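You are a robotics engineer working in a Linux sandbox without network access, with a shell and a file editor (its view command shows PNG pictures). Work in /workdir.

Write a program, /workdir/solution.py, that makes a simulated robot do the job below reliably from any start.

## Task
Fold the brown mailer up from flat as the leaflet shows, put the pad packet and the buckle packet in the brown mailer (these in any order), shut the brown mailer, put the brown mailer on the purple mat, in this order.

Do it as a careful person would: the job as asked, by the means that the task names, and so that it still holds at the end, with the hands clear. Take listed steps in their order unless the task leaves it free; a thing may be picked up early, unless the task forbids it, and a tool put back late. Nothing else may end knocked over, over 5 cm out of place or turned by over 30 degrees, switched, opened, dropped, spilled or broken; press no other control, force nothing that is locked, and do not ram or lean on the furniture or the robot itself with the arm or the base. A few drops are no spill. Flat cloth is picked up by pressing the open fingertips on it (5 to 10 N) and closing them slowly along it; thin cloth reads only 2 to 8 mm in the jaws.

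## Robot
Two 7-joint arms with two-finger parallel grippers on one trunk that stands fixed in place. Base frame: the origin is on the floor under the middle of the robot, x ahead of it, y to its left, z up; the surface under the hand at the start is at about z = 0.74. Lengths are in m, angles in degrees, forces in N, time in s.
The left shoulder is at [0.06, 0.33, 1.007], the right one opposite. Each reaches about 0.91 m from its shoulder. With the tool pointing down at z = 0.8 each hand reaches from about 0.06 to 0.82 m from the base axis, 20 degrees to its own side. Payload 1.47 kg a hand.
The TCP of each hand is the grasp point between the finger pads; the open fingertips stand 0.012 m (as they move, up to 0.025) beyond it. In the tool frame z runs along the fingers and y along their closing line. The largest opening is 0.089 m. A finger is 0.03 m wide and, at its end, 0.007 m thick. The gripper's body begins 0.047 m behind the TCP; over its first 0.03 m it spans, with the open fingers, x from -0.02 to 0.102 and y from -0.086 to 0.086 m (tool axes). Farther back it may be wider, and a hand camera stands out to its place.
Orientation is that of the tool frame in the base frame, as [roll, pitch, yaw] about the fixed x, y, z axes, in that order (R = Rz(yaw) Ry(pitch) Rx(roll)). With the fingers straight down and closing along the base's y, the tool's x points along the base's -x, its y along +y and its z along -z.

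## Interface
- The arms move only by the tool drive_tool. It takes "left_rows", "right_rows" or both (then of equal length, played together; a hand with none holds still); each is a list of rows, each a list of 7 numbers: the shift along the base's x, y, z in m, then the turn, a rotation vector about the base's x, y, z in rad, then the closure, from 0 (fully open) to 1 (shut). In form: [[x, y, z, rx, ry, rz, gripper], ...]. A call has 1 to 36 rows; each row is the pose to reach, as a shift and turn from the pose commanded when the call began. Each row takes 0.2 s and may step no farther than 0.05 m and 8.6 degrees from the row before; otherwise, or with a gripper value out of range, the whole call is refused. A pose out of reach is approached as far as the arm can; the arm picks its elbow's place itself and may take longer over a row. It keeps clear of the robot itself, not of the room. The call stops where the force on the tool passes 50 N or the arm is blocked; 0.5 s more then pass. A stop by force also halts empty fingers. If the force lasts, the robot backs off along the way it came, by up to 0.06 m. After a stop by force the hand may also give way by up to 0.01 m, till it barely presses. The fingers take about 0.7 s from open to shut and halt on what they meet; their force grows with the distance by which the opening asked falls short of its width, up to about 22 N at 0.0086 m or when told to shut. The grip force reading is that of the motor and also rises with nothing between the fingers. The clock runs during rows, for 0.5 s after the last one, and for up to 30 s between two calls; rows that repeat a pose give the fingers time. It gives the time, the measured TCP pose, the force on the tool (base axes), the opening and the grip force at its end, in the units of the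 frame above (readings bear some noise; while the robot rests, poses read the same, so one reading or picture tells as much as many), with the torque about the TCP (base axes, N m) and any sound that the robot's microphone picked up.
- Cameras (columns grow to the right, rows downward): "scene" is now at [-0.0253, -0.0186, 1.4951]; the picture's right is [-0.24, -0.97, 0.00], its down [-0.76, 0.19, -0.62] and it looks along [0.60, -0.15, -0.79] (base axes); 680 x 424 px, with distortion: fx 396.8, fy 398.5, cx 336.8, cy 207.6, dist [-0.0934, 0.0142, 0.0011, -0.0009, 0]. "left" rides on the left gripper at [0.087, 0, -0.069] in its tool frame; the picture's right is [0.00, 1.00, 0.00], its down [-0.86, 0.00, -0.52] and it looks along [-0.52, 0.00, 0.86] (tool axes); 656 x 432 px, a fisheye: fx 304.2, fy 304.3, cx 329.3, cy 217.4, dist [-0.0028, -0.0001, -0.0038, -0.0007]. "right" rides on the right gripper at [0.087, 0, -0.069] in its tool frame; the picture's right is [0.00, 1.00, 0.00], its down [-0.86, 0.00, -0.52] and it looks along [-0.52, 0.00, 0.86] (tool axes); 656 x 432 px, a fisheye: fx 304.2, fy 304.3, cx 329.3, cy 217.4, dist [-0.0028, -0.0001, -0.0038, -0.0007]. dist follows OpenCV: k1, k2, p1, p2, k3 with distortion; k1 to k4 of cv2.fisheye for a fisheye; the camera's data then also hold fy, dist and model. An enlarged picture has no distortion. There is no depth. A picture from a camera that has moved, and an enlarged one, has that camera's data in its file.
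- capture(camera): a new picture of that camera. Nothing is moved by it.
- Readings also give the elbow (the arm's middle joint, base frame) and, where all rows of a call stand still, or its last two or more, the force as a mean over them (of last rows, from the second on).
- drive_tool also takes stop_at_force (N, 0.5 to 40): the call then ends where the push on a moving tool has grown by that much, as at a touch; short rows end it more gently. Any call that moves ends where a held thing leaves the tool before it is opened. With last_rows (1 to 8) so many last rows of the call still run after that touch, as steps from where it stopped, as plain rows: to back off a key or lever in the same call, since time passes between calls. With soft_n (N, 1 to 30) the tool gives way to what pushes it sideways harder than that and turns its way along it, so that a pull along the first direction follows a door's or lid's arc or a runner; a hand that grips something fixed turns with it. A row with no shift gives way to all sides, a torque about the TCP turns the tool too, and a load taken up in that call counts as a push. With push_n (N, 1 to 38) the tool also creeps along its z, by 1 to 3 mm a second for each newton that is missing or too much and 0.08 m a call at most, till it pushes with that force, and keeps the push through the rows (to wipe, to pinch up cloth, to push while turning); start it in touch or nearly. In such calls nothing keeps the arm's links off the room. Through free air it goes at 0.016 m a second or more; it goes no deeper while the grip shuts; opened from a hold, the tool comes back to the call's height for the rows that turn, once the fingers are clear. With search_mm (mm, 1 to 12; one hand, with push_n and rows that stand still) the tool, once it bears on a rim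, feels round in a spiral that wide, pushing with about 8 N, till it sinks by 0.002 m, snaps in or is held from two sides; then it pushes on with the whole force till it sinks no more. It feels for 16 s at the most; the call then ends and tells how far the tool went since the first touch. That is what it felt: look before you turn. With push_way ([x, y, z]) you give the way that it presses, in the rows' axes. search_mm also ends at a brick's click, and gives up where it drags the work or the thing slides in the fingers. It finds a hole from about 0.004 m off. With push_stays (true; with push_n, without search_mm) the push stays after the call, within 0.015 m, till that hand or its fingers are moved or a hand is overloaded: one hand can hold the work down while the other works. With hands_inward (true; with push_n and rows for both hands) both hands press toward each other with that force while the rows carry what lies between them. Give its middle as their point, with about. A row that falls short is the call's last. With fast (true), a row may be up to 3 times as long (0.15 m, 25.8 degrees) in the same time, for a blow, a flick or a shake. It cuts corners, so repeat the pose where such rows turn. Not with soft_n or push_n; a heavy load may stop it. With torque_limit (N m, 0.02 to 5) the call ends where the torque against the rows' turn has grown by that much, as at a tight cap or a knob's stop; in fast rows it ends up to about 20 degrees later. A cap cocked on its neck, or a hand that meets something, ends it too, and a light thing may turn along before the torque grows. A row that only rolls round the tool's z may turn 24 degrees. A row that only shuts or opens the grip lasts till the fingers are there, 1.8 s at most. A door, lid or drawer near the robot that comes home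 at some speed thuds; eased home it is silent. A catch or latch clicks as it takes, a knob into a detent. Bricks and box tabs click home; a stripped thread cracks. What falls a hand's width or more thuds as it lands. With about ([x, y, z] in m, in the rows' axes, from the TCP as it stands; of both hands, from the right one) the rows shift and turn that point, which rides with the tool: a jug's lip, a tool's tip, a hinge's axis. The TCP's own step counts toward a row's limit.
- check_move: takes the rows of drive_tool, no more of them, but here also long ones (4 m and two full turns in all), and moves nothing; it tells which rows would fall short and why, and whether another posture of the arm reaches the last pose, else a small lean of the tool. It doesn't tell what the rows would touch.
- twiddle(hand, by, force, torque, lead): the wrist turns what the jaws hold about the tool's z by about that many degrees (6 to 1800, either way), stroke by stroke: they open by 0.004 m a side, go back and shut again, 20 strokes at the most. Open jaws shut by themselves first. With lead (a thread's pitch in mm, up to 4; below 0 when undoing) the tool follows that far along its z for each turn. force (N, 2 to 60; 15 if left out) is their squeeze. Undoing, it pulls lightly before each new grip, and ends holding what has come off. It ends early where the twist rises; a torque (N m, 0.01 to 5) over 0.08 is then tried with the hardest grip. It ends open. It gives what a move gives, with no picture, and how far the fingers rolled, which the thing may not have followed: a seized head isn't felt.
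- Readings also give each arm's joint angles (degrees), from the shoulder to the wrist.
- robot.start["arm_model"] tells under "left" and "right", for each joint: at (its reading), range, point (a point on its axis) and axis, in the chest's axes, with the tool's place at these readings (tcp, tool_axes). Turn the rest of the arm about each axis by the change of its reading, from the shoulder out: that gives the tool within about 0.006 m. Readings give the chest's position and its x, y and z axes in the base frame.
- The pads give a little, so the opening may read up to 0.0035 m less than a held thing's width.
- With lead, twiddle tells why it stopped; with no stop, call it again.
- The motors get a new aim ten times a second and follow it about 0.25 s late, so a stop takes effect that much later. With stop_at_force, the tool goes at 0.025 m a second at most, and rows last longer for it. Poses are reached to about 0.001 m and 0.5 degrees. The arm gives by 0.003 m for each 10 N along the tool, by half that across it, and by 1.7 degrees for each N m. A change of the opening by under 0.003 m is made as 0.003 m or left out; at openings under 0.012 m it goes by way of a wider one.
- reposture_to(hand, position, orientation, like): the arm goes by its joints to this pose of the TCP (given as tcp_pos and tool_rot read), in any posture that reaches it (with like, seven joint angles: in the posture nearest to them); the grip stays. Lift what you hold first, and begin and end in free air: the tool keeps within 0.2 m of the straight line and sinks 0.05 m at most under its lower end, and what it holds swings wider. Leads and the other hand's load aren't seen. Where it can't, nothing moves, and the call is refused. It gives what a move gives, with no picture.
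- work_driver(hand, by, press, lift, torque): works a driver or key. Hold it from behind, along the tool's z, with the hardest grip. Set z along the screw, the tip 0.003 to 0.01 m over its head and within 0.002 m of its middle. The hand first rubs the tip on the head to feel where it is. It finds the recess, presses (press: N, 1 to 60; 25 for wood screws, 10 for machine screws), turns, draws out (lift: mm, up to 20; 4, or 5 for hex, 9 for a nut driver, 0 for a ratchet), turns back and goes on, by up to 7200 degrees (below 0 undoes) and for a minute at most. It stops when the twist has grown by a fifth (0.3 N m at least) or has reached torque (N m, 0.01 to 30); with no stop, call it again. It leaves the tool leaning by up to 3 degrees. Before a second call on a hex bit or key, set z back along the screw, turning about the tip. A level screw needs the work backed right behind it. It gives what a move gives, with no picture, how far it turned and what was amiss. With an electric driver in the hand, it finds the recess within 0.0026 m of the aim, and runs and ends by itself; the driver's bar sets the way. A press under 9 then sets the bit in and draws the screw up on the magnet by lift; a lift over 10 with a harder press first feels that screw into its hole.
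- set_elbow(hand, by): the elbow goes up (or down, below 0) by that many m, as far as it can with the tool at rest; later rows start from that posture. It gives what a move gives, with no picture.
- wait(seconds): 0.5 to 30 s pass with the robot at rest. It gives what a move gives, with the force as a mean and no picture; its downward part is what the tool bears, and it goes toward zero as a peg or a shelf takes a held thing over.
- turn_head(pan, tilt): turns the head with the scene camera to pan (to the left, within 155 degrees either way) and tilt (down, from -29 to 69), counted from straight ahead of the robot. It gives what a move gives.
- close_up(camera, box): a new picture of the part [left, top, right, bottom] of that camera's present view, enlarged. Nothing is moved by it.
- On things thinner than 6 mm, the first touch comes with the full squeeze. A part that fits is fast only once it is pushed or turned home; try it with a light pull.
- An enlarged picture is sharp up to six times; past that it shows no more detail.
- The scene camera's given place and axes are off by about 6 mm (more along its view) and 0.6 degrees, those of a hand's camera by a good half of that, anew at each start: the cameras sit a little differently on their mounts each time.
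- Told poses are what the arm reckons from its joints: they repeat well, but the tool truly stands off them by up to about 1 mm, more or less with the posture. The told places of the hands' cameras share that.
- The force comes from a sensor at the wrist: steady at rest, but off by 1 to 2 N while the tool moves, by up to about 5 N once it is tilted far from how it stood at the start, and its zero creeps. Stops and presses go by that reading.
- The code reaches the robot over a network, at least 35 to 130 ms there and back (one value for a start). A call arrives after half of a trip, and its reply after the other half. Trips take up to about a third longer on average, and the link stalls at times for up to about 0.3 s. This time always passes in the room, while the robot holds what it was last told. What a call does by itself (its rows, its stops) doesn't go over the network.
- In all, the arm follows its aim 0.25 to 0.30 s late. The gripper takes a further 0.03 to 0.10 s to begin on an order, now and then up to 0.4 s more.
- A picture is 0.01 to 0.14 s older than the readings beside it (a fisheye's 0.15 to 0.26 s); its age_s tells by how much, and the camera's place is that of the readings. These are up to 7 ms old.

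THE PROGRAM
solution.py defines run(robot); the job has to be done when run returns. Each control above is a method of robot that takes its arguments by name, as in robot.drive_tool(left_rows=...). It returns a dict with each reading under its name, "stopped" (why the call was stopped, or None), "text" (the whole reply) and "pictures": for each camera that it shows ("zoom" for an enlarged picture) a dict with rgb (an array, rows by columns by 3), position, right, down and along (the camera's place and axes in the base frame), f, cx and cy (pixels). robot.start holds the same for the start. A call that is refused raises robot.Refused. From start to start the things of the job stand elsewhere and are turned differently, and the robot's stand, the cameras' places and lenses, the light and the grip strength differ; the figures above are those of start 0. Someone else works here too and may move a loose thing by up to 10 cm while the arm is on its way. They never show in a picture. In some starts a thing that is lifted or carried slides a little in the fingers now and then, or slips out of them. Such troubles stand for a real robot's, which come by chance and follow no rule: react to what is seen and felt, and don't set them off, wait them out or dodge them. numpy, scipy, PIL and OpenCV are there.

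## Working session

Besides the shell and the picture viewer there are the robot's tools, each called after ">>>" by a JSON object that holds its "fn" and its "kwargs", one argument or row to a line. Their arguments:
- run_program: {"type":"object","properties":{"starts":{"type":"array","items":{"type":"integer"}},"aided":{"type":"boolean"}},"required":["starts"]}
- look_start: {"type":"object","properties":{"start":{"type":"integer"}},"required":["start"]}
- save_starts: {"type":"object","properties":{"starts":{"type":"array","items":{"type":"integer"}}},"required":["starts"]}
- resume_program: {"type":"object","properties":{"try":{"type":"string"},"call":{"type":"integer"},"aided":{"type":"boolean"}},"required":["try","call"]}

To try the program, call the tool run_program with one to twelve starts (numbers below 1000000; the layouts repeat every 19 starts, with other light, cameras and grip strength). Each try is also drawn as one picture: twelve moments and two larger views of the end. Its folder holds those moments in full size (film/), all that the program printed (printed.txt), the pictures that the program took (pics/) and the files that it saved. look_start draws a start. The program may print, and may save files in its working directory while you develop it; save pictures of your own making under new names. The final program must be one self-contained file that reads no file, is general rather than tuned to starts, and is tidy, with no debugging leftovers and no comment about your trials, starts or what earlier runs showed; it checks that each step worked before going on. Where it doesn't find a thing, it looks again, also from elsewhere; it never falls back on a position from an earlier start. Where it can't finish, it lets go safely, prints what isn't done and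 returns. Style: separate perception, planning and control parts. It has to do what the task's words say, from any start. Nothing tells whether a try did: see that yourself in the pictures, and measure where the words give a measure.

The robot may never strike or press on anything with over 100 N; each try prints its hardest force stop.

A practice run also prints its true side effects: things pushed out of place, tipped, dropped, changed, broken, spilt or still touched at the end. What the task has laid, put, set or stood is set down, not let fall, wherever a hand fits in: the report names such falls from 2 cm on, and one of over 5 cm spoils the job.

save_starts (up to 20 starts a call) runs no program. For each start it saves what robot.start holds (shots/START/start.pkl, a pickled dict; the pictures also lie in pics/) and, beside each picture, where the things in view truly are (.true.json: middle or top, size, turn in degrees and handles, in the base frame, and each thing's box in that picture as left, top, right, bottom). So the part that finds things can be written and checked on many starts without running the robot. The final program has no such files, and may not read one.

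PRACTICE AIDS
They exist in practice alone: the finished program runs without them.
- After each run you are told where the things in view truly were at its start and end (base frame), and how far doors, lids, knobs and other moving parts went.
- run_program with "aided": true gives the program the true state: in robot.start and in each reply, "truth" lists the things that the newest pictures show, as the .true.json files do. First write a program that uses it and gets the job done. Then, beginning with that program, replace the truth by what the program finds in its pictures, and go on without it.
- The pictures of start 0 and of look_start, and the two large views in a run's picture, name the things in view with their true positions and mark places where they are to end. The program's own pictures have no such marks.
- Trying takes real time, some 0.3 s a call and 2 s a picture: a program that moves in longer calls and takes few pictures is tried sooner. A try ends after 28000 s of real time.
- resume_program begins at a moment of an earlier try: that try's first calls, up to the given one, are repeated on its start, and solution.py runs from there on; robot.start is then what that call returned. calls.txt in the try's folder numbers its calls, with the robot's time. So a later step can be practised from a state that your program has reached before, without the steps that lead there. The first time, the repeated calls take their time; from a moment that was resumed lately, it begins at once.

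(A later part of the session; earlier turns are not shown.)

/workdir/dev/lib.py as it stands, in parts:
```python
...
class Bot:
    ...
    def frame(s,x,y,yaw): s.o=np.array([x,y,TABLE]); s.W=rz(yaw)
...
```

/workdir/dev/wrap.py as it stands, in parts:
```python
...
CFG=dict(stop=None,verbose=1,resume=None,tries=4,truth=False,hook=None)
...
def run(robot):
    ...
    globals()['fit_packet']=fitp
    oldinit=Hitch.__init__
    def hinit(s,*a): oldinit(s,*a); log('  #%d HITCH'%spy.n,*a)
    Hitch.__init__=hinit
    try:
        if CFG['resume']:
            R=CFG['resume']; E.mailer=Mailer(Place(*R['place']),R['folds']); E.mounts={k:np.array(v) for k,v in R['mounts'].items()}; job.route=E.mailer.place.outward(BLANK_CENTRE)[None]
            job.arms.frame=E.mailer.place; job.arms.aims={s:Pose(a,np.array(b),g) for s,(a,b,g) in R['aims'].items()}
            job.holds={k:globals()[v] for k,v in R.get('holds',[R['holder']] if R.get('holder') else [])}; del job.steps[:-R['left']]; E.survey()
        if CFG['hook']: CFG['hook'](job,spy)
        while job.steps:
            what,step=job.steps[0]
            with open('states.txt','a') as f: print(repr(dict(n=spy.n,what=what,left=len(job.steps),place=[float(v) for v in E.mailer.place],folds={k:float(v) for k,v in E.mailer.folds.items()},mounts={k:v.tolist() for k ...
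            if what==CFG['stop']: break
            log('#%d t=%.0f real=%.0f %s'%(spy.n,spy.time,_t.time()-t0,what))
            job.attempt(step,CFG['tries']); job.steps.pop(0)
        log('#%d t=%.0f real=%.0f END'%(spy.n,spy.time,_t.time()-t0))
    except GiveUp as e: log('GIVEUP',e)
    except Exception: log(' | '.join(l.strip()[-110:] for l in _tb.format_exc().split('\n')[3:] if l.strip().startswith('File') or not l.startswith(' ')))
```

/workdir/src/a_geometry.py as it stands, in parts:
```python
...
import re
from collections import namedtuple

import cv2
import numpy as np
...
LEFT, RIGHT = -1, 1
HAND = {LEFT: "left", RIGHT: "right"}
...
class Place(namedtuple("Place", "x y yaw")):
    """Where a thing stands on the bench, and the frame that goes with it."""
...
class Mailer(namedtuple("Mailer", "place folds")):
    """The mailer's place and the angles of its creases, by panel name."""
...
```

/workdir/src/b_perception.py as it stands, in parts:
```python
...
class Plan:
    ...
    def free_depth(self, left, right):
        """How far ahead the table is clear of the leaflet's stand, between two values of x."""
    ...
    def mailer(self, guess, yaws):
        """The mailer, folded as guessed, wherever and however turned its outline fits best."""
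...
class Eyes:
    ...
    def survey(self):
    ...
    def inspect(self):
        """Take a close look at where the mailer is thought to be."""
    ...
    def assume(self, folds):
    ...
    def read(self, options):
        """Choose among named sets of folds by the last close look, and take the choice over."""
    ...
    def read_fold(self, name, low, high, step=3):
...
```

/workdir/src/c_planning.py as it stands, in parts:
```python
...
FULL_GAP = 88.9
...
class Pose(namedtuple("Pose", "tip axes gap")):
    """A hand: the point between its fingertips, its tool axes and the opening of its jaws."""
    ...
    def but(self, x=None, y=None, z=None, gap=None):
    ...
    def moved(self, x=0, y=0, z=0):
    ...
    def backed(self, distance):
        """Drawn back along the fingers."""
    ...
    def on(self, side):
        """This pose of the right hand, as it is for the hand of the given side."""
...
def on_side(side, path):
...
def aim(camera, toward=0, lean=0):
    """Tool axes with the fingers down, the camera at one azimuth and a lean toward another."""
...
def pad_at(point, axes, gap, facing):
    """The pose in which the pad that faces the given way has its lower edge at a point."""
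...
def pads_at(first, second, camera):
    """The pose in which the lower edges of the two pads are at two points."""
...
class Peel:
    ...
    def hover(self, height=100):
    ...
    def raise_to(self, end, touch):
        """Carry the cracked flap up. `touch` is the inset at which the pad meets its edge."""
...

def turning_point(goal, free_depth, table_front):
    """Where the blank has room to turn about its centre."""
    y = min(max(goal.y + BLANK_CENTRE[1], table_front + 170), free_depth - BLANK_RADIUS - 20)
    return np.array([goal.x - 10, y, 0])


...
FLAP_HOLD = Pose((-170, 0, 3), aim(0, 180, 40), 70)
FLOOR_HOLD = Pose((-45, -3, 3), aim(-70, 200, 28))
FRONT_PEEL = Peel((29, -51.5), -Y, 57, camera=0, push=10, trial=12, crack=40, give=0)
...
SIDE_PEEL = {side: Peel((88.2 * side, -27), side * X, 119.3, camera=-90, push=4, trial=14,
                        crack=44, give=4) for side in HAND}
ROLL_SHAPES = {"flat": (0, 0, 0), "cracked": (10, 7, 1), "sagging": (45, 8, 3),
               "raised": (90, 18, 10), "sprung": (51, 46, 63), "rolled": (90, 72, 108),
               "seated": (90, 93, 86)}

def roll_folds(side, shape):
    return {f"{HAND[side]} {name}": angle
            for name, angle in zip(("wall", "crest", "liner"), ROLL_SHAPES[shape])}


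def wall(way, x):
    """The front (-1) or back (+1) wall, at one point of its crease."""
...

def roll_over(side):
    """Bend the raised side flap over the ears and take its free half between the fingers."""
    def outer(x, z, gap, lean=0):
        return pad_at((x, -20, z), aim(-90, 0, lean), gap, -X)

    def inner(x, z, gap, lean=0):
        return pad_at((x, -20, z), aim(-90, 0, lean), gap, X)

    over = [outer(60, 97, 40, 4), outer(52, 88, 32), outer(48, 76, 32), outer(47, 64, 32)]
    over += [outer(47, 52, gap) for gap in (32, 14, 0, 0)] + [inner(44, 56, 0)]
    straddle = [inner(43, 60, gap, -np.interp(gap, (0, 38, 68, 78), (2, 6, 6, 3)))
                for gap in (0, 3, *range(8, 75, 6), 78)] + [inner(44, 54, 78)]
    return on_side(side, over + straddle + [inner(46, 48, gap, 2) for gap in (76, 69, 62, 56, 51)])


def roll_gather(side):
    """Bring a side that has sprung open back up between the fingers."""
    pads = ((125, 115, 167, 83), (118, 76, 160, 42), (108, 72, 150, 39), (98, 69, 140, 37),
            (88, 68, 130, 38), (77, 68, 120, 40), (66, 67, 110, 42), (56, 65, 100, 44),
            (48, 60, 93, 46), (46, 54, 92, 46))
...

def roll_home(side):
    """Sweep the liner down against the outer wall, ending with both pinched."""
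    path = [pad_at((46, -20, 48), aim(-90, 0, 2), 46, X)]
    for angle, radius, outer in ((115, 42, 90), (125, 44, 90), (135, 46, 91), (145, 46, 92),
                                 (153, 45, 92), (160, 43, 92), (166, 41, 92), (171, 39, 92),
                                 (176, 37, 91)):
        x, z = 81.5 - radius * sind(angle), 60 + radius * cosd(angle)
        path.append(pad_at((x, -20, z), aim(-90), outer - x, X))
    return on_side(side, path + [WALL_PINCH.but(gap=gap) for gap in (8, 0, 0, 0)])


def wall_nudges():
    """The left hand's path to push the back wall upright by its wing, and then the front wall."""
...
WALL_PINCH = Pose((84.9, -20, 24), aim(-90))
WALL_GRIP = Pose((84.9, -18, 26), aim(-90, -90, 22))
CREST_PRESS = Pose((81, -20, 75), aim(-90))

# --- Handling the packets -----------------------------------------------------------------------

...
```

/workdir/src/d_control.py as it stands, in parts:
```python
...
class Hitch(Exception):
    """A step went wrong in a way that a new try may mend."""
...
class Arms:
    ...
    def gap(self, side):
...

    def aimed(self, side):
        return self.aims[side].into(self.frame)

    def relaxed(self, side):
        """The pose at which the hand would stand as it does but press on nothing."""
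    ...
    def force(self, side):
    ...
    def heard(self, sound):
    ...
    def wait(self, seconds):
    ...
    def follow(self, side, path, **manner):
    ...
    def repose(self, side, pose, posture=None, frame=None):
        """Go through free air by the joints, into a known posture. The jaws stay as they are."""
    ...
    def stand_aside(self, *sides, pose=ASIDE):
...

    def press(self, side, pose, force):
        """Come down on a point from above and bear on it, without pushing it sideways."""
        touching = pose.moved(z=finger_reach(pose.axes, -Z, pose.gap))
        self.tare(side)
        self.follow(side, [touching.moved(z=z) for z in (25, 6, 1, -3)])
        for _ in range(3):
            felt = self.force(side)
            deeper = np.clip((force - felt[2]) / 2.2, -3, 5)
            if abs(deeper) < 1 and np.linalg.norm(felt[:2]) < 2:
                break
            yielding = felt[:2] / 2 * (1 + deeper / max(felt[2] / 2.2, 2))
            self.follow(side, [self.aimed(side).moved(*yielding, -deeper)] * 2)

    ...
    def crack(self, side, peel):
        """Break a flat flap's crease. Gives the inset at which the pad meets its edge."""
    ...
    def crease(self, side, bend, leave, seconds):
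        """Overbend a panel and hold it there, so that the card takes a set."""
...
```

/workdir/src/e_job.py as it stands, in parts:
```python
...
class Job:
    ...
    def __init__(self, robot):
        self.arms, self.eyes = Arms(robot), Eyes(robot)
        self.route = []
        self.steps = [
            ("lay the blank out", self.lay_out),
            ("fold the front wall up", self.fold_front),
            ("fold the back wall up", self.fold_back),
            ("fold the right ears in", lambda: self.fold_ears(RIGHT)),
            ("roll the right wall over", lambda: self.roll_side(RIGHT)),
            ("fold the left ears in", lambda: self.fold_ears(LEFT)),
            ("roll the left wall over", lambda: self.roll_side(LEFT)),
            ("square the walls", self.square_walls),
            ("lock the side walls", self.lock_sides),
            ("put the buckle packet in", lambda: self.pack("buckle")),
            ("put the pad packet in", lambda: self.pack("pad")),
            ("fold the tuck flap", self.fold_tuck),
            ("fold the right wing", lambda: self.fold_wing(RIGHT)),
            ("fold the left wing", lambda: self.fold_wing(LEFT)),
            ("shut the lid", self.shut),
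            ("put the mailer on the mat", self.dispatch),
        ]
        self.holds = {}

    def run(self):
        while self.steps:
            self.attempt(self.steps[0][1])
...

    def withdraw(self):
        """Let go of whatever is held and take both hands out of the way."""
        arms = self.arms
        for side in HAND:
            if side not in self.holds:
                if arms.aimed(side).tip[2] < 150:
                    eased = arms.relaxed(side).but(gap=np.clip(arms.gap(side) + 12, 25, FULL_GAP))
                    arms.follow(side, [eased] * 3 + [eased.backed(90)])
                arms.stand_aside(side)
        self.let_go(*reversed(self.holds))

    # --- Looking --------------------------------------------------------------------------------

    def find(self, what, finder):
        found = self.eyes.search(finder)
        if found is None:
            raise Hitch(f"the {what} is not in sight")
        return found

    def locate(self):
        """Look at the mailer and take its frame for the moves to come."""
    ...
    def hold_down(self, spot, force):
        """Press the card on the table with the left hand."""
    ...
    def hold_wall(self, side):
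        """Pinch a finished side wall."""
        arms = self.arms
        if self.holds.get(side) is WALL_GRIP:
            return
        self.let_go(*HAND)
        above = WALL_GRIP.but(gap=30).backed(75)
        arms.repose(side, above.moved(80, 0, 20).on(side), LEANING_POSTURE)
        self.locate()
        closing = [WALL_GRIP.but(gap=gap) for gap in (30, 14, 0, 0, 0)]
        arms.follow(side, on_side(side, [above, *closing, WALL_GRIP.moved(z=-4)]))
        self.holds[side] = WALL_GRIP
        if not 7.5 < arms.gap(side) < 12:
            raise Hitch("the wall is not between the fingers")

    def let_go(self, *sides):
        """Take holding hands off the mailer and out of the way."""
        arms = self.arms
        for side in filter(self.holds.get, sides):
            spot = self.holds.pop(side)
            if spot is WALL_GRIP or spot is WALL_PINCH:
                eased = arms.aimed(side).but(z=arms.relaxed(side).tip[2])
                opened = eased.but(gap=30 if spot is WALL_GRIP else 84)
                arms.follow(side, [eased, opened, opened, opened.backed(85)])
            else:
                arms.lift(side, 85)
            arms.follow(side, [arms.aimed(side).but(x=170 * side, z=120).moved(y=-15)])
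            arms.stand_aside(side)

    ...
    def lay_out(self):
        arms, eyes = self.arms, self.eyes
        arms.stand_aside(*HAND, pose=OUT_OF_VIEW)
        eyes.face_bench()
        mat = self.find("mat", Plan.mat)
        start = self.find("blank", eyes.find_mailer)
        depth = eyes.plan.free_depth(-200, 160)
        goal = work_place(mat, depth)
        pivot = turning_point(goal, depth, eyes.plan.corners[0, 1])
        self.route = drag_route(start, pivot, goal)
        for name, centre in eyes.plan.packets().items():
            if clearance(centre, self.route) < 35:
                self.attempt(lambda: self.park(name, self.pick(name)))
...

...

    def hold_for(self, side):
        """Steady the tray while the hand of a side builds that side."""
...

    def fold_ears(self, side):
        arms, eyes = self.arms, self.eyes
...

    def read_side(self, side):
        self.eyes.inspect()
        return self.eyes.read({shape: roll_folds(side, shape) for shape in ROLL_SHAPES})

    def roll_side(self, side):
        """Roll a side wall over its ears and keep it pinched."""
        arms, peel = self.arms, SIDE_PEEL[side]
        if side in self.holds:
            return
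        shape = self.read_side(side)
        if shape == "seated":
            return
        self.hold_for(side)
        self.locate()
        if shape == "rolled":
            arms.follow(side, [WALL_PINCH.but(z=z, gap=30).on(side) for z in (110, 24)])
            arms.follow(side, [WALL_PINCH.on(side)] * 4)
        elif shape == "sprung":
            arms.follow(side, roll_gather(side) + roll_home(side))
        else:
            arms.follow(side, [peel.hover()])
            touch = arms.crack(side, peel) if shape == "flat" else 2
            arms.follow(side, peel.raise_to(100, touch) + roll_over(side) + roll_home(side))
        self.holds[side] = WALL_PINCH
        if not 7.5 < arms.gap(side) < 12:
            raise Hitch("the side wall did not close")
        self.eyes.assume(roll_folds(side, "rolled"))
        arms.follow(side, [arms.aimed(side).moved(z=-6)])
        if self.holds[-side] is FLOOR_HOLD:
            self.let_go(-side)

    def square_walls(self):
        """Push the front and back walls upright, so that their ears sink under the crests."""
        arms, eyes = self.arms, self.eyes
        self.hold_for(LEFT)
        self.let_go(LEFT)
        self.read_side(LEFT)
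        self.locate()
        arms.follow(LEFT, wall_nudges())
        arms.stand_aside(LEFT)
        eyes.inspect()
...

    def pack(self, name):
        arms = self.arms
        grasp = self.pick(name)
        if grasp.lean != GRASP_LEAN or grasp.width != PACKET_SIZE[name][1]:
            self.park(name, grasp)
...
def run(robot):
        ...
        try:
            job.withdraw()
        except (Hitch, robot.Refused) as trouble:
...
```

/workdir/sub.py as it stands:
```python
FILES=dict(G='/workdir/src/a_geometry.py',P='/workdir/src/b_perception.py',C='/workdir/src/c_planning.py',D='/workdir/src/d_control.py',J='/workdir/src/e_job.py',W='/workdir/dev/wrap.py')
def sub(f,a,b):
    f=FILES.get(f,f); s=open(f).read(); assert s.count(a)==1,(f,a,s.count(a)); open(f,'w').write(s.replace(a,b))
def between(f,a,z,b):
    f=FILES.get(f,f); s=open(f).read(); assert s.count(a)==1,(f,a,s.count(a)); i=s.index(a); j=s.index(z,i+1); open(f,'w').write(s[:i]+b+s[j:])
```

```bash
cd /workdir
cat > /tmp/e.py <<'E'
from sub import *
between('C','ROLL_SHAPES = ','\n\n\ndef roll_folds','''ROLL_SHAPES = {"flat": (0, 0, 0), "cracked": (10, 7, 1), "sagging": (45, 8, 3),
               "bent": (47, 52, 8), "sprung": (51, 44, 63), "rolled": (90, 85, 95)}''')
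between('C','def roll_over(side):','def roll_home','''def roll_over(side):
    """Paths that bend the raised side flap over the ears and that leave it."""
    def pushing(x, z, gap=32):
        return pad_at((x, -20, z), aim(-90), gap, -X).on(side)

    bend = [pushing(60, 97, 40), pushing(52, 88), pushing(48, 76), pushing(46, 64), pushing(46, 54)]
    return bend, [pushing(47, 64), pushing(50, 80), pushing(55, 100), pushing(70, 135)]


def roll_gather(side):
    """Raise a bent side flap, with one finger over its liner and the other behind its wall."""
    pads = ((120, 135, 165, 120), (150, 112, 192, 80), (144, 82, 186, 48), (131, 79, 173, 45),
            (118, 78, 160, 44), (108, 76, 150, 42), (98, 74, 140, 40), (88, 73, 130, 40),
            (77, 73, 120, 41), (66, 71, 110, 43), (56, 67, 100, 45), (48, 60, 93, 46),
            (46, 54, 92, 46))
    return on_side(side, [pads_at((a, -20, b), (c, -20, d), -90) for a, b, c, d in pads])


''')
sub('C','FLOOR_HOLD = ','TRAY_PUSH = Pose((0, 32, 7), aim(-90, -90, 8), 70)\nFLOOR_HOLD = ')
sub('C','''def turning_point(''','''def tray_place(blank, free_depth):
    """With its lid up the tray needs less room, and can stand where the arms are not cramped."""
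    return Place(blank.x, min(470, free_depth - 210), 0)


def turning_point(''')
sub('J','''            ("fold the right ears in"''','''            ("push the tray out", self.push_out),
            ("fold the right ears in"''')
sub('J','''            ("lock the side walls", self.lock_sides),
''','''            ("lock the left wall", lambda: self.lock_side(LEFT)),
            ("lock the right wall", lambda: self.lock_side(RIGHT)),
''')
sub('J','''        self.holds = {}
''','''        self.holds = {}
        self.shapes = dict.fromkeys(HAND, "flat")
        self.free_depth = None
''')
between('J','    def withdraw(self):','    # --- Looking','''    def withdraw(self, fully=False):
        """Take the hands out of the way. A wall that would spring open stays pinched."""
        arms = self.arms
        for side in HAND:
            if side not in self.holds:
                arms.retreat(side)
        self.let_go(*[side for side, hold in reversed(self.holds.items())
                      if fully or hold is not WALL_PINCH or not arms.on_wall(side)])

''')
sub('J','''        if not 7.5 < arms.gap(side) < 12:
            raise Hitch("the wall is not between''','''        if not arms.on_wall(side):
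            raise Hitch("the wall is not between''')
sub('J','eased = arms.aimed(side).but(z=arms.relaxed(side).tip[2])','eased = arms.aimed(side).but(*arms.relaxed(side).tip)')
sub('J','''            arms.stand_aside(side)

    # --- Laying''','''            arms.stand_aside(side)
            if spot is WALL_PINCH:
                self.read_side(side)

    # --- Laying''')
sub('J','depth = eyes.plan.free_depth(-200, 160)','depth = self.free_depth = eyes.plan.free_depth(-200, 160)')
between('J','    def hold_for(self, side):','    def fold_ears','''    def push_out(self):
        arms = self.arms
        self.locate()
        goal = tray_place(arms.frame, self.free_depth)
        if goal.y > arms.frame.y + 15:
            arms.repose(RIGHT, TRAY_PUSH.moved(60, -30, 100))
            arms.follow(RIGHT, [TRAY_PUSH.moved(0, -25, 80), TRAY_PUSH.moved(y=-12), TRAY_PUSH])
            arms.frame = goal
            arms.follow(RIGHT, [TRAY_PUSH], step=8)
            arms.follow(RIGHT, [TRAY_PUSH.moved(*shift) for shift in (
                (0, -12, 0), (0, -25, 80), (100, -30, 110))])
            arms.stand_aside(RIGHT)
            self.eyes.mailer = Mailer(goal, self.eyes.mailer.folds)
            self.locate()

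    def hold_for(self, side):
        """Steady the tray while the hand of a side builds that side."""
        if -side in self.holds:
            return
        if self.shapes[-side] == "rolled":
            self.hold_wall(-side)
        elif side == RIGHT:
            self.hold_down(FLOOR_HOLD, 18)
        else:
            self.roll_side(RIGHT)

''')
between('J','    def read_side(self, side):','    # --- Handling the packets','''    def read_side(self, side):
        self.eyes.inspect()
        self.shapes[side] = self.eyes.read({name: roll_folds(side, name) for name in ROLL_SHAPES})
        return self.shapes[side]

    def roll_side(self, side):
        """Roll a side wall over its ears and keep it pinched."""
        arms, peel = self.arms, SIDE_PEEL[side]
        if side in self.holds:
            return
        shape = self.read_side(side)
        self.hold_for(side)
        self.locate()
        if shape in ("flat", "cracked", "sagging"):
            arms.follow(side, [peel.hover()])
            touch = arms.crack(side, peel) if shape == "flat" else 2
            bend, leave = roll_over(side)
            arms.crease(side, peel.raise_to(100, touch) + bend, leave, seconds=2)
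        if shape == "rolled":
            arms.follow(side, [WALL_PINCH.but(z=z, gap=30).on(side) for z in (110, 24)])
            arms.follow(side, [WALL_PINCH.on(side)] * 4)
        else:
            arms.follow(side, roll_gather(side))
            arms.follow(side, roll_home(side))
        self.holds[side] = WALL_PINCH
        if not arms.on_wall(side):
            raise Hitch("the side wall did not close")
        self.eyes.assume(roll_folds(side, "rolled"))
        arms.follow(side, [arms.aimed(side).moved(z=-6)])
        if self.holds[-side] is FLOOR_HOLD:
            self.let_go(-side)

    def square_walls(self):
        """Push the front and back walls upright, so that their ears sink under the crests."""
        arms, eyes = self.arms, self.eyes
        self.hold_for(LEFT)
        self.let_go(LEFT)
        self.locate()
        arms.follow(LEFT, wall_nudges())
        arms.stand_aside(LEFT)
        eyes.inspect()
        if min(eyes.read_fold(name, 70, 100, 2) for name in ("back", "front")) < 84:
            raise Hitch("the walls lean outward")

    def lock_side(self, side):
        """Draw the liner's tab into the floor by sliding the pinch down, then press it home."""
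        arms = self.arms
        self.roll_side(side)
        for _ in range(9):
            arms.follow(side, [arms.aimed(side).moved(*arms.force(side)[:2] / 2, -2.5)] * 4)
            if arms.heard("click"):
                break
        else:
            arms.wait(6)
        self.let_go(side)
        if self.shapes[side] == "rolled":
            self.locate()
            arms.follow(side, [CREST_PRESS.moved(z=50).on(side)])
            arms.press(side, CREST_PRESS.on(side), 20)
            self.holds[side] = CREST_PRESS
            arms.wait(2)
            self.let_go(*HAND)
            self.eyes.assume({"front": 90, "back": 90})
        if self.read_side(side) != "rolled":
            raise Hitch("the side wall did not lock")

''')
sub('J','''            self.let_go(*HAND)
            self.eyes.assume({"front": 90, "back": 90})''','''            self.let_go(side)
            self.eyes.assume({"front": 90, "back": 90})''')
sub('C','CREST_PRESS = Pose((81, -20, 75), aim(-90))','CREST_PRESS = Pose((81, -20, 60), aim(-90))')
sub('J','''    def pack(self, name):
        arms = self.arms
''','''    def pack(self, name):
        arms = self.arms
        self.let_go(*HAND)
''')
sub('J','job.withdraw()','job.withdraw(fully=True)')
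sub('D','''    def aimed(self, side):''','''    def on_wall(self, side):
        """Whether the jaws hold three layers of card."""
        return 7.5 < self.gap(side) < 12

    def aimed(self, side):''')
sub('D','''    def press(self, side, pose, force):''','''    def retreat(self, side):
        """Open a hand where it is, draw it back and stand it aside."""
        if self.aimed(side).tip[2] < 150:
            eased = self.relaxed(side).but(gap=np.clip(self.gap(side) + 12, 25, FULL_GAP))
            with suppress(Hitch):
                self.follow(side, [eased] * 3 + [eased.backed(90)])
        self.stand_aside(side)

    def press(self, side, pose, force):''')
sub('G','from collections import namedtuple\n','from collections import namedtuple\nfrom contextlib import suppress\n')
sub('W',"del job.steps[:-R['left']]; E.survey()","job.steps=job.steps[[w for w,_ in job.steps].index(R['what']):]; E.survey(); job.shapes=R.get('shapes',job.shapes); job.free_depth=R.get('depth',666)")
sub('W',"what=what,left=len(job.steps),","what=what,shapes=job.shapes,depth=float(job.free_depth or 0),")
E
python3 - < /tmp/e.py && ./mk "truth=True,tries=2,stop='put the buckle packet in'" 055_start10 "roll the left"; cat src/b_perception.py
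```

```text
resume at call 125
# ================================================================================================
# Perception
# ================================================================================================

CARD_WARMTH = 0.77  # log(red / blue) of the card less that of the table
CLEAR_EDGES = 0.55
MOUNT_SPREAD = {"scene": (6, 6, 10, 0.6, 0.6, 0.6), "left": (4, 4, 5, 0.4, 0.4, 0.4),
                "right": (4, 4, 5, 0.4, 0.4, 0.4)}


def tints(rgb):
    """Warmth and greenness of an image: log ratios that light and shade leave alone."""
    red, green, blue = np.moveaxis(np.log(rgb.astype(np.float32) + 4), -1, 0)
    return red - blue, green - (red + blue) / 2


def sample(image, pixels, outside=0.0):
    return ndimage.map_coordinates(image, [pixels[..., 1], pixels[..., 0]], order=1, cval=outside)


def disc(radius):
    return cv2.getStructuringElement(cv2.MORPH_ELLIPSE, (2 * radius + 1,) * 2)


def blobs(mask):
    """Connected parts of a mask, largest first."""
    labels, count = ndimage.label(mask)
    areas = np.bincount(labels.ravel(), minlength=count + 1)[1:]
    return [labels == index + 1 for index in np.argsort(-areas)[:20]]


class View:
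    """A picture with its camera. `mount` corrects the camera's told place and axes."""

    def __init__(self, picture, camera, mount):
        self.picture, self.camera, self.rgb = picture, camera, picture["rgb"]
        self.told_eye = to_bench(picture["position"])
        self.told_axes = np.array([picture[k] for k in ("right", "down", "along")]) @ BENCH_AXES
        self.warmth = tints(cv2.GaussianBlur(self.rgb.astype(np.float32), (0, 0), 0.7))[0]
        self.remount(mount)

    def remount(self, mount):
        self.eye = self.told_eye + mount[:3] @ self.told_axes
        self.axes = turn(mount[3:], 1) @ self.told_axes

    def project(self, points):
        lens = self.picture
        x, y, z = np.moveaxis((points - self.eye) @ self.axes.T, -1, 0)
        if lens.get("model") == "fisheye":
            radius = np.hypot(x, y) + 1e-9
            angle = np.minimum(np.arctan2(radius, z), 1.5)
            scale = angle * np.polyval([*lens["dist"][::-1], 1], angle ** 2) / radius
            u, v = x * scale, y * scale
        else:
            u, v = x / np.maximum(z, 1), y / np.maximum(z, 1)
            if lens.get("dist") is not None:
                k1, k2, p1, p2, k3 = lens["dist"]
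                r2 = u * u + v * v
                scale = np.polyval([k3, k2, k1, 1], r2)
                u, v = (u * scale + 2 * p1 * u * v + p2 * (r2 + 2 * u * u),
                        v * scale + 2 * p2 * u * v + p1 * (r2 + 2 * v * v))
        return np.stack([lens["f"] * u + lens["cx"],
                         lens.get("fy", lens["f"]) * v + lens["cy"]], -1)

    def onto_table(self, points):
        """Where the lines of sight through the points meet the table."""
        rays = points - self.eye
        return self.eye - rays * self.eye[2] / rays[..., 2:]

    def colours_at(self, points):
        pixels = self.project(points).astype(np.float32)
        return cv2.remap(self.rgb.astype(np.float32), pixels, None, cv2.INTER_LINEAR)


class CardModel:
    """Points along the panels' edges, and the means to draw and to see through the card."""

    def __init__(self, spacing=5):
        self.outlines = [np.array(panel.outline, float) for panel in PANELS.values()]
        self.labels = np.full((600, 600), -1, np.int16)
        for index, outline in enumerate(self.outlines):
            cv2.fillPoly(self.labels, [np.int32(np.round(outline + 300))], index)
        rows = []
        for index, outline in enumerate(self.outlines):
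            sense = np.sign(cv2.contourArea(np.float32(outline), oriented=True))
            for start, end in zip(outline, np.roll(outline, -1, axis=0)):
                count = max(1, round(np.linalg.norm(end - start) / spacing))
                along = unit(end - start)
                for share in (np.arange(count) + 0.5) / count:
                    rows.append([index, *(start + share * (end - start)), HALF_CARD, *along, 0,
                                 sense * along[1], -sense * along[0], 0])
        rows = np.array(rows)
        self.panel = rows[:, 0].astype(int)
        self.point, self.along, self.outward = rows[:, 1:4], rows[:, 4:7], rows[:, 7:]
        names = list(PANELS)
        parent = np.array([names.index(p.parent) if p.parent else -2 for p in PANELS.values()])
        beside = self.label_at(self.point + 2 * self.outward)
        self.is_cut = (beside < 0) | ((parent[self.panel] != beside)
                                      & (parent[beside] != self.panel))

    def label_at(self, points):
        cells = np.clip(np.round(points[..., :2] + 300), 0, 599).astype(int)
        return self.labels[cells[..., 1], cells[..., 0]]

    def edges(self, mailer):
        """Edge points on the bench with their tangents, outward ways and panel normals."""
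        axes, shift = (part[self.panel] for part in mailer.transforms())
        point, along, outward = (np.einsum("nij,nj->ni", axes, vectors)
                                 for vectors in (self.point, self.along, self.outward))
        return point + shift, along, outward, axes[:, :, 2]

    def silhouette(self, mailer, project, shape):
        mask = np.zeros(shape, np.uint8)
        for outline, axes, shift in zip(self.outlines, *mailer.transforms()):
            flat = np.c_[outline, np.zeros(len(outline))]
            faces = project(np.array([flat, flat + 2 * HALF_CARD * Z]) @ axes.T + shift)
            faces = np.int32(np.round(faces * 16))
            following = np.roll(faces, -1, axis=1)
            rims = np.stack([faces[0], following[0], following[1], faces[1]], 1)
            for polygon in (*faces, *rims):
                cv2.fillPoly(mask, [polygon], 1, shift=4)
        return mask

    def hidden(self, mailer, points, eye):
        """Which points have some panel between themselves and the eye."""
        covered = np.zeros(len(points), bool)
        for index, (axes, shift) in enumerate(zip(*mailer.transforms())):
            start, ray = (points - shift) @ axes, unit(eye - points) @ axes
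            reach = (HALF_CARD - start[:, 2]) / (ray[:, 2] + 1e-9)
            covered |= (reach > 1) & (self.label_at(start + reach[:, None] * ray) == index)
        return covered


CARD = CardModel()


class Plan:
    """The bench seen from above, sorted by colour into table, card, mat and other things."""

    CELL, LOW, HIGH = 2, np.array([-760, 120]), np.array([760, 1100])

    def __init__(self, view):
        self.view = view
        x, y = np.meshgrid(*(np.arange(a, b, self.CELL) for a, b in zip(self.LOW, self.HIGH)))
        self.points = np.stack([x, y, np.zeros_like(x)], -1).astype(float)
        rgb = cv2.GaussianBlur(view.colours_at(self.points), (0, 0), 1)
        self.light = rgb.mean(-1)
        lit = self.light > 20
        warmth, green = tints(rgb)
        middle = (abs(x) < 450) & (abs(y - 580) < 200) & lit
        bluest = middle & (warmth < np.percentile(warmth[middle], 40))
        self.table_warmth = np.median(warmth[bluest])
        self.warmth = warmth - self.table_warmth
        self.green = green - np.median(green[bluest])
        self.bare = lit & (abs(self.warmth + 0.05) < 0.25) & (abs(self.green) < 0.1)
        parts = blobs(ndimage.binary_opening(self.bare, disc(3)))
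        top = np.any([part for part in parts if (part & middle).sum() > 0.05 * middle.sum()], 0)
        self.corners = np.percentile(self.points[top][:, :2], (0.5, 99.5), axis=0)
        self.table = ((self.points[..., :2] > self.corners[0] + 6)
                      & (self.points[..., :2] < self.corners[1] - 6)).all(-1)
        self.card = self.table & (self.warmth > CARD_WARMTH - 0.2) & (abs(self.green) < 0.15)
        self.pale = self.table & ~self.card & (self.warmth > 0.15) & (abs(self.green) < 0.1)

    def centre_of(self, mask):
        return self.points[mask].mean(0)

    def mat(self):
        """The purple mat's place, or None."""
        purple = self.table & (self.green < -0.18) & (abs(self.warmth - 0.33) < 0.25)
        for blob in blobs(ndimage.binary_opening(ndimage.binary_closing(purple, disc(4))))[:2]:
            centre, size, yaw = cv2.minAreaRect(np.float32(self.points[blob][:, :2]))
            if size[0] < size[1]:
                size, yaw = size[::-1], yaw + 90
            if np.abs(np.subtract(size, MAT_SIZE)).max() < 20:
                return Place(*centre, wrap(yaw, 180))
        return None

    def free_depth(self, left, right):
        """How far ahead the table is clear of the leaflet's stand, between two values of x."""
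        x, y, _ = self.points[self.leaflet()].T
        return y[(x > left) & (x < right)].min(initial=self.corners[1, 1])

    def leaflet(self):
        """The large pale thing that stands at the back of the table."""
        back = self.points[..., 1] > self.corners[1, 1] - 40
        mask = np.zeros_like(back)
        for blob in blobs(ndimage.binary_opening(self.pale, disc(4))):
            if blob.sum() * self.CELL ** 2 > 8000 and (blob & back).any():
                mask |= blob
        return ndimage.binary_fill_holes(mask)

    def packets(self):
        """Rough centres of the packets in sight, by name. Glare can turn a packet's top white."""
        colours = {"pad": self.table & (self.warmth < -0.35) & (self.green < 0.2),
                   "buckle": self.table & (self.green > 0.15) & (self.warmth > -0.1)}
        ground = cv2.medianBlur(np.uint8(self.light), 91)
        white = self.pale & (self.light > 1.3 * ground)
        marks = colours["pad"] | colours["buckle"] | white
        marks &= ~ndimage.binary_dilation(self.leaflet(), disc(5))
        patches = [blob for blob in blobs(ndimage.binary_closing(marks, disc(5)))
                   if 900 < blob.sum() * self.CELL ** 2 < 9000]
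        found = {}
        for name, colour in colours.items():
            counts = [(patch & colour).sum() for patch in patches]
            if max(counts, default=0) > 12:
                found[name] = self.centre_of(patches.pop(np.argmax(counts)))
        for name, patch in zip([name for name in colours if name not in found], patches):
            found[name] = self.centre_of(patch)
        return found

    def mailer(self, guess, yaws):
        """The mailer, folded as guessed, wherever and however turned its outline fits best."""
        gain = np.float32(self.card) - self.bare
        reach, best = 150, (-np.inf, None)
        for yaw in yaws:
            trial = Mailer(guess.place._replace(yaw=yaw), guess.folds)
            mask = CARD.silhouette(
                trial, lambda p: (self.view.onto_table(p) - guess.place.origin)[..., :2]
                / self.CELL + reach, (2 * reach + 1,) * 2)
            template = 2 * np.float32(mask) - cv2.dilate(mask, disc(10))
            score = cv2.filter2D(gain, -1, template, borderType=cv2.BORDER_CONSTANT)
            if score.max() > best[0]:
                x, y, _ = self.points.reshape(-1, 3)[score.argmax()]
                best = score.max(), Mailer(Place(x, y, yaw), guess.folds)
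        return best[1]


def match_outline(view, mailer, reach):
    """Pair points of the expected silhouette with card-to-table edges within `reach` pixels.

    Gives the edge points' numbers, the face of the card that each is on, the edges' normals and
    pixels, and how many points were looked for.
    """
    fine = 3
    height, width = view.warmth.shape
    mask = CARD.silhouette(mailer, lambda p: view.project(p) * fine, (height * fine, width * fine))
    point, along, _, normal = CARD.edges(mailer)
    middle = view.project(point)
    tangent = unit(view.project(point + along) - middle + 1e-9)
    lift = view.project(point + HALF_CARD * normal) - middle
    number = np.tile(np.arange(len(point)), 2)
    tangent = np.r_[tangent, -tangent]
    across = tangent[:, ::-1] * (1, -1)
    face = np.sign((lift[number] * across).sum(1))
    pixel = middle[number] + face[:, None] * lift[number]
    probes = sample(mask, (pixel + np.reshape([-4, 1.2, 5], (3, 1, 1)) * across) * fine)
    keep = (probes[0] == 1) & (probes[1:] == 0).all(0)
    keep &= ((pixel > reach + 6) & (pixel < np.array([width, height]) - reach - 6)).all(1)
    number, face, pixel, across, tangent = (a[keep] for a in (number, face, pixel, across, tangent))

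    offsets = np.arange(-reach - 5, reach + 6)
    lines = pixel[:, None] + offsets[:, None] * across[:, None]
    profile = np.mean([sample(view.warmth, lines + k * tangent[:, None]) for k in (-2, 0, 2)], 0)
    fall = -ndimage.gaussian_filter1d(profile, 1, order=1)
    rows, peak = np.arange(len(pixel)), fall[:, 5:-5].argmax(1) + 5
    before, top, after = (fall[rows, peak + k] for k in (-1, 0, 1))
    shift = offsets[peak] + (after - before) / np.maximum(2 * (2 * top - before - after), 1e-6)
    step = np.mean([profile[rows, peak - k] - profile[rows, peak + k] for k in (3, 4, 5)], 0)
    found = (step > 0.75 * CARD_WARMTH) & (top >= np.maximum(before, after))
    pixel = pixel + shift[:, None] * across
    return (number[found], face[found], across[found], pixel[found]), len(found)


def outline_errors(view, edges, match):
    point, _, _, normal = edges
    number, face, across, pixel = match
    on_face = point[number] + HALF_CARD * face[:, None] * normal[number]
    return ((view.project(on_face) - pixel) * across).sum(1)


def fit_mailer(views, guess, slack, mounts=None, reaches=(12, 6, 3)):
    """Fit the mailer's place and folds to its silhouette in the views.

    `slack` tells how far each crease may stray from the guess. Camera `mounts`, if given, are
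    fitted too and updated. Gives the mailer and the share of its outline that was seen.
    """
    names, cameras = list(slack), list(mounts or ())
    prior = np.r_[guess.place, [guess.folds.get(n, 0) for n in names], np.zeros(6 * len(cameras))]
    spread = np.concatenate([(20, 20, 10), list(slack.values()), *map(MOUNT_SPREAD.get, cameras)])
    first_mount = 3 + len(names)
    values = np.concatenate([prior[:first_mount], *(mounts[camera] for camera in cameras)])

    def unpack(values):
        for camera, mount in zip(cameras, values[first_mount:].reshape(-1, 6)):
            mounts[camera] = mount.copy()
        for view in views if cameras else ():
            view.remount(mounts[view.camera])
        return Mailer(Place(*values[:3]), {**guess.folds, **dict(zip(names, values[3:]))})

    def errors(values):
        edges = CARD.edges(unpack(values))
        return np.concatenate([outline_errors(v, edges, m) for v, m in zip(views, matches)])

    def costs(values, tolerance):
        ratio = errors(values) / tolerance
        return np.r_[0.6 * tolerance * np.sign(ratio) * np.sqrt(np.log1p(ratio ** 2)),
                     (values - prior) / spread]

    for reach in reaches:
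        mailer = unpack(values)
        matches, sought = zip(*(match_outline(view, mailer, reach) for view in views))
        values = least_squares(costs, values, args=(reach / 3,), x_scale=spread, max_nfev=8).x
    seen = np.sum(np.abs(errors(values)) < 1.5) / max(sum(sought), 1)
    return unpack(values), seen


def fit_packet(view, name, near, floor=0, reach=30):
    """Fit the edges of a packet that lies level near a point. Gives its place and their clarity."""
    length, width, height = PACKET_SIZE[name]
    half = reach + length // 2 + height + 4
    u, v = np.meshgrid(*[np.arange(-half, half + 1.0)] * 2)
    patch = np.stack([u, v, np.full_like(u, floor + height)], -1)

    def best_at(yaw):
        frame = Place(near[0], near[1], yaw)
        eye = frame.inward(view.eye)
        image = cv2.GaussianBlur(np.log(view.colours_at(frame.outward(patch)) + 10), (0, 0), 1)
        lines = []
        for axis, apart, run in ((0, width, length), (1, length, width)):
            slope = ndimage.uniform_filter1d(np.gradient(image, axis=axis), 5, axis=1 - axis)
            edge = np.tanh(np.linalg.norm(slope, axis=-1) / 0.12)
            line = ndimage.uniform_filter1d(edge, run - 2, axis=1 - axis)
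            for way in (1, -1):
                flank = max(0, (way * eye[1 - axis] - apart / 2) * height / (eye[2] - floor))
                lines += [np.roll(line, -round(way * (apart / 2 + extra) + 0.1), axis)
                          for extra in (0, flank)]
        score = np.prod(lines, 0).clip(0) ** (1 / len(lines)) * (np.hypot(u, v) <= reach)
        x, y, _ = frame.outward(patch.reshape(-1, 3)[score.argmax()])
        return score.max(), Place(x, y, wrap(yaw, 180))

    rough = max(map(best_at, range(0, 180, 5)))[1]
    score, place = max(best_at(rough.yaw + change) for change in range(-3, 4))
    return place, score


class Evidence:
    """Weighs shapes of the mailer against a view, by its silhouette and its dark cut edges."""

    def __init__(self, view, table_warmth):
        self.view = view
        warmth = view.warmth - table_warmth
        self.card, self.bare = warmth > CARD_WARMTH - 0.15, warmth < 0.15
        light = cv2.GaussianBlur(np.log(view.rgb.astype(np.float32).mean(-1) + 4), (0, 0), 0.7)
        dark = cv2.morphologyEx(light, cv2.MORPH_BLACKHAT, disc(4))
        self.dashes = cv2.GaussianBlur(np.minimum(dark, 0.5), (0, 0), 1.5)

    def _silhouette(self, mailer):
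        return CARD.silhouette(mailer, self.view.project, self.card.shape)

    def misfit(self, mailer):
        """The share of the silhouette that shows table, or that card spills over."""
        inside = self._silhouette(mailer)
        around = cv2.dilate(inside, disc(15)) > inside
        return (self.bare[inside > 0].sum() + self.card[around].sum()) / max(inside.sum(), 1)

    def score(self, mailer):
        inside = self._silhouette(mailer) > 0
        point, along, outward, _ = CARD.edges(mailer)
        facing = CARD.is_cut & ((outward * unit(self.view.eye - point)).sum(1) > 0.3)
        facing[facing] = ~CARD.hidden(mailer, (point + 2 * outward)[facing], self.view.eye)
        dashes = np.mean([sample(self.dashes, self.view.project((point + k * along)[facing]))
                          for k in (-1.7, 0, 1.7)], 0)
        return ((int(self.card[inside].sum()) - int(self.bare[inside].sum())) / 400
                + (dashes - 0.08).sum())

    def likeliest(self, mailer, options):
        """The key of the folds, among some options, that explain the view best."""
        return max(options, key=lambda key: self.score(mailer.folded(options[key])))


class Eyes:
    """Takes the pictures and keeps track of the mailer and of the cameras' true mounts."""

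    HEAD_POSES = ((0, 52), (20, 58), (-20, 58), (0, 44))

    def __init__(self, robot):
        self.robot = robot
        self.mounts = {camera: np.zeros(6) for camera in MOUNT_SPREAD}
        self.mailer = Mailer(Place(0, 500, 0), {})
        self.plan = self.evidence = None

    def view(self, camera):
        picture = self.robot.capture(camera=camera)["pictures"][camera]
        return View(picture, camera, self.mounts[camera])

    def zoom(self, points, margin=45):
        """An enlarged scene view of the points."""
        scene = self.plan.view
        pixels = scene.project(np.concatenate([points + margin * way for way in (X, -X, Y, -Y)]))
        size = np.array(scene.rgb.shape[1::-1])
        half = size / 2 * min(1, (np.ptp(pixels, axis=0) / size).max())
        middle = np.clip((pixels.min(0) + pixels.max(0)) / 2, half, size - half)
        box = np.r_[middle - half, middle + half].round().astype(int).tolist()
        picture = self.robot.close_up(camera="scene", box=box)["pictures"]["zoom"]
        return View(picture, "scene", self.mounts["scene"])

    def survey(self):
        self.plan = Plan(self.view("scene"))
        return self.plan

    def search(self, finder):
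        """Apply a finder to the bench's plan, turning the head until it gives something."""
        found = finder(self.survey())
        if found is None:
            for pan, tilt in self.HEAD_POSES[1:]:
                self.robot.turn_head(pan=pan, tilt=tilt)
                found = finder(self.survey())
                if found is not None:
                    break
            self.face_bench()
            self.survey()
        return found

    def face_bench(self):
        pan, tilt = self.HEAD_POSES[0]
        self.robot.turn_head(pan=pan, tilt=tilt)

    def _slack(self):
        return {name: 1 if abs(angle) < 5 else 15 if "ear" in name else 4
                for name, angle in self.mailer.folds.items()}

    def find_mailer(self, plan):
        """Look for the mailer all over the bench. Gives its place, or None."""
        rough = plan.mailer(self.mailer, range(-180, 180, 6))
        rough = plan.mailer(rough, rough.place.yaw + np.arange(-8, 9, 2))
        fitted, _ = fit_mailer([plan.view], rough, self._slack(), reaches=(5, 3))
        if Evidence(plan.view, plan.table_warmth).misfit(fitted) > 0.3:
            return None
        self.mailer = Mailer(fitted.place, self.mailer.folds)
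        return fitted.place

    def inspect(self):
        """Take a close look at where the mailer is thought to be."""
        corners = [(x, y, 0) for x in (-170, 170) for y in (-80, 150)]
        points = np.r_[CARD.edges(self.mailer)[0], self.mailer.place.outward(corners)]
        self.evidence = Evidence(self.zoom(points), self.plan.table_warmth)

    def track(self):
        """Refine the mailer's place from the last close look. Tells whether it was there."""
        fitted, seen = fit_mailer([self.evidence.view], self.mailer, self._slack())
        if seen < 0.2 or self.evidence.misfit(fitted) > 0.05:
            return False
        self.mailer = Mailer(fitted.place, self.mailer.folds)
        return True

    def assume(self, folds):
        self.mailer = self.mailer.folded(folds)

    def read(self, options):
        """Choose among named sets of folds by the last close look, and take the choice over."""
        choice = self.evidence.likeliest(self.mailer, options)
        self.assume(options[choice])
        return choice

    def read_fold(self, name, low, high, step=3):
        return self.read({angle: {name: angle} for angle in range(low, high + 1, step)})

    def calibrate(self, hand_views):
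        """Find how the cameras truly sit, from their views of the flat blank."""
        self.inspect()
        self.mailer, seen = fit_mailer([self.evidence.view, *hand_views], self.mailer, {},
                                       self.mounts, reaches=(30, 16, 8, 4, 3))
        return seen > 0.4
```

```bash
cd /workdir && cat > dev/hook.py <<'E'
def _hook(job,spy):
    job.shapes[RIGHT]='rolled'
    old=job.arms.follow; st=dict(n=0)
    def f(side,path,**k):
        if _sys._getframe(1).f_code.co_name=='roll_side' and len(path)>10 and st['n']<2:
            st['n']+=1
            for i in range(0,len(path),2): old(side,path[i:i+2],**k)
        else: return old(side,path,**k)
    job.arms.follow=f
CFG['hook']=_hook
E
./mk "truth=True,tries=2,stop='put the buckle packet in'" 055_start10 "roll the left"
```

```text
resume at call 125
```

>>> {"fn": "resume_program", "kwargs": {
  "try": "055_start10",
  "call": 125,
  "aided": true
}}

```text
start 10: the program ran to its end; ended at 428 s after 90 calls; force stops 0; side effects: none; picture: runs/056_start10/film.png
truly, at the start (base frame, m): brown mailer middle [0.483, 0.019, 0.741], turned -103.0 degrees; pad packet middle [0.728, 0.32, 0.748], turned -75.0 degrees; brown mailer inside top [0.486, 0.018, 0.743], turned -103.0 degrees; buckle packet middle [0.71, 0.427, 0.748], turned -177.0 degrees; purple mat top [0.57, -0.35, 0.742], turned -90.0 degrees; brown mailer right wall top middle [0.449, -0.126, 0.741], turned to -0.0 degrees (shut 90.0, open 0.0); brown mailer right outer wall middle [0.456, -0.095, 0.741], turned to -0.0 degrees (shut 90.0, open 0.0); brown mailer right inner wall middle [0.441, -0.156, 0.741], turned to -0.0 degrees (shut 90.0, open 0.0); brown mailer right front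 ear middle [0.382, -0.068, 0.741], turned to -0.0 degrees (shut 90.0, open 0.0); brown mailer right back ear middle [0.535, -0.104, 0.741], turned to 0.0 degrees (shut 90.0, open 0.0); brown mailer front wall middle [0.405, 0.037, 0.741], turned to 0.0 degrees (shut 90.0, open 0.0); brown mailer back wall middle [0.561, 0.0, 0.741], turned to -0.0 degrees (shut 90.0, open 0.0); brown mailer right lid wing middle [0.615, -0.113, 0.741], turned to 0.0 degrees (shut 90.0, open 0.0); lamp box middle [0.46, 0.771, 0.761], turned -3.0 degrees; brown mailer lid middle [0.637, -0.017, 0.741], turned to -0.0 degrees (shut 90.0, open 0.0); pad box middle [0.46, 0.859, 0.756], turned -2.0 degrees
truly, at the end (base frame, m): brown mailer middle [0.463, -0.001, 0.741], turned -93.0 degrees; pad packet middle [0.728, 0.32, 0.748], turned -75.0 degrees; brown mailer inside top [0.467, -0.001, 0.743], turned -93.0 degrees; buckle packet middle [0.71, 0.427, 0.748], turned -177.0 degrees; purple mat top [0.57, -0.35, 0.742], turned -90.0 degrees; brown mailer right lid wing middle [0.509, -0.101, 0.849], turned to 0.4 degrees (shut 90.0, open 0.0); brown mailer left lid wing middle [0.52, 0.094, 0.849], turned to 1.2 degrees (shut 90.0, open 0.0); brown mailer right wall top middle [0.458, -0.086, 0.798], turned to 92.7 degrees (shut 90.0, open 0.0); brown mailer left wall top middle [0.468, 0.084, 0.798], turned to 93.5 degrees (shut 90.0, open 0.0); brown mailer right outer wall middle [0.458, -0.089, 0.77], turned to 89.5 degrees (shut 90.0, open 0.0); brown mailer left outer wall middle [0.468, 0.088, 0.77], turned to 89.5 degrees (shut 90.0, open 0.0); brown mailer left front ear middle [0.439, 0.086, 0.769], turned to 89.4 degrees (shut 90.0, open 0.0); brown mailer right front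 ear middle [0.429, -0.084, 0.769], turned to 89.4 degrees (shut 90.0, open 0.0); brown mailer right inner wall middle [0.459, -0.082, 0.771], turned to 86.6 degrees (shut 90.0, open 0.0); brown mailer right back ear middle [0.488, -0.087, 0.769], turned to 89.4 degrees (shut 90.0, open 0.0); brown mailer left inner wall middle [0.468, 0.081, 0.77], turned to 85.7 degrees (shut 90.0, open 0.0)
truly, parts that move: brown mailer right wall top turns from 90 (shut) to 0 (open) degrees: -0 at the start, -0 to 94 on the way, 92.7 at the end; brown mailer right outer wall turns from 90 (shut) to 0 (open) degrees: -0 at the start, -0 to 90.4 on the way, 89.5 at the end; brown mailer right inner wall turns from 90 (shut) to 0 (open) degrees: -0 at the start, -0 to 121.3 on the way, 86.6 at the end; brown mailer right front ear turns from 90 (shut) to 0 (open) degrees: -0 at the start, -57.7 to 162.3 on the way, 89.4 at the end; brown mailer right back ear turns from 90 (shut) to 0 (open) degrees: 0 at the start, -51.3 to 157 on the way, 89.4 at the end; brown mailer front wall turns from 90 (shut) to 0 (open) degrees: 0 at the start, -0.1 to 154.7 on the way, 89.3 at the end; brown mailer back wall turns from 90 (shut) to 0 (open) degrees: -0 at the start, -0 to 155.2 on the way, 89.3 at the end; brown mailer right lid wing turns from 90 (shut) to 0 (open) degrees: 0 at the start, 0 to 1.4 on the way, 0.4 at the end
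```

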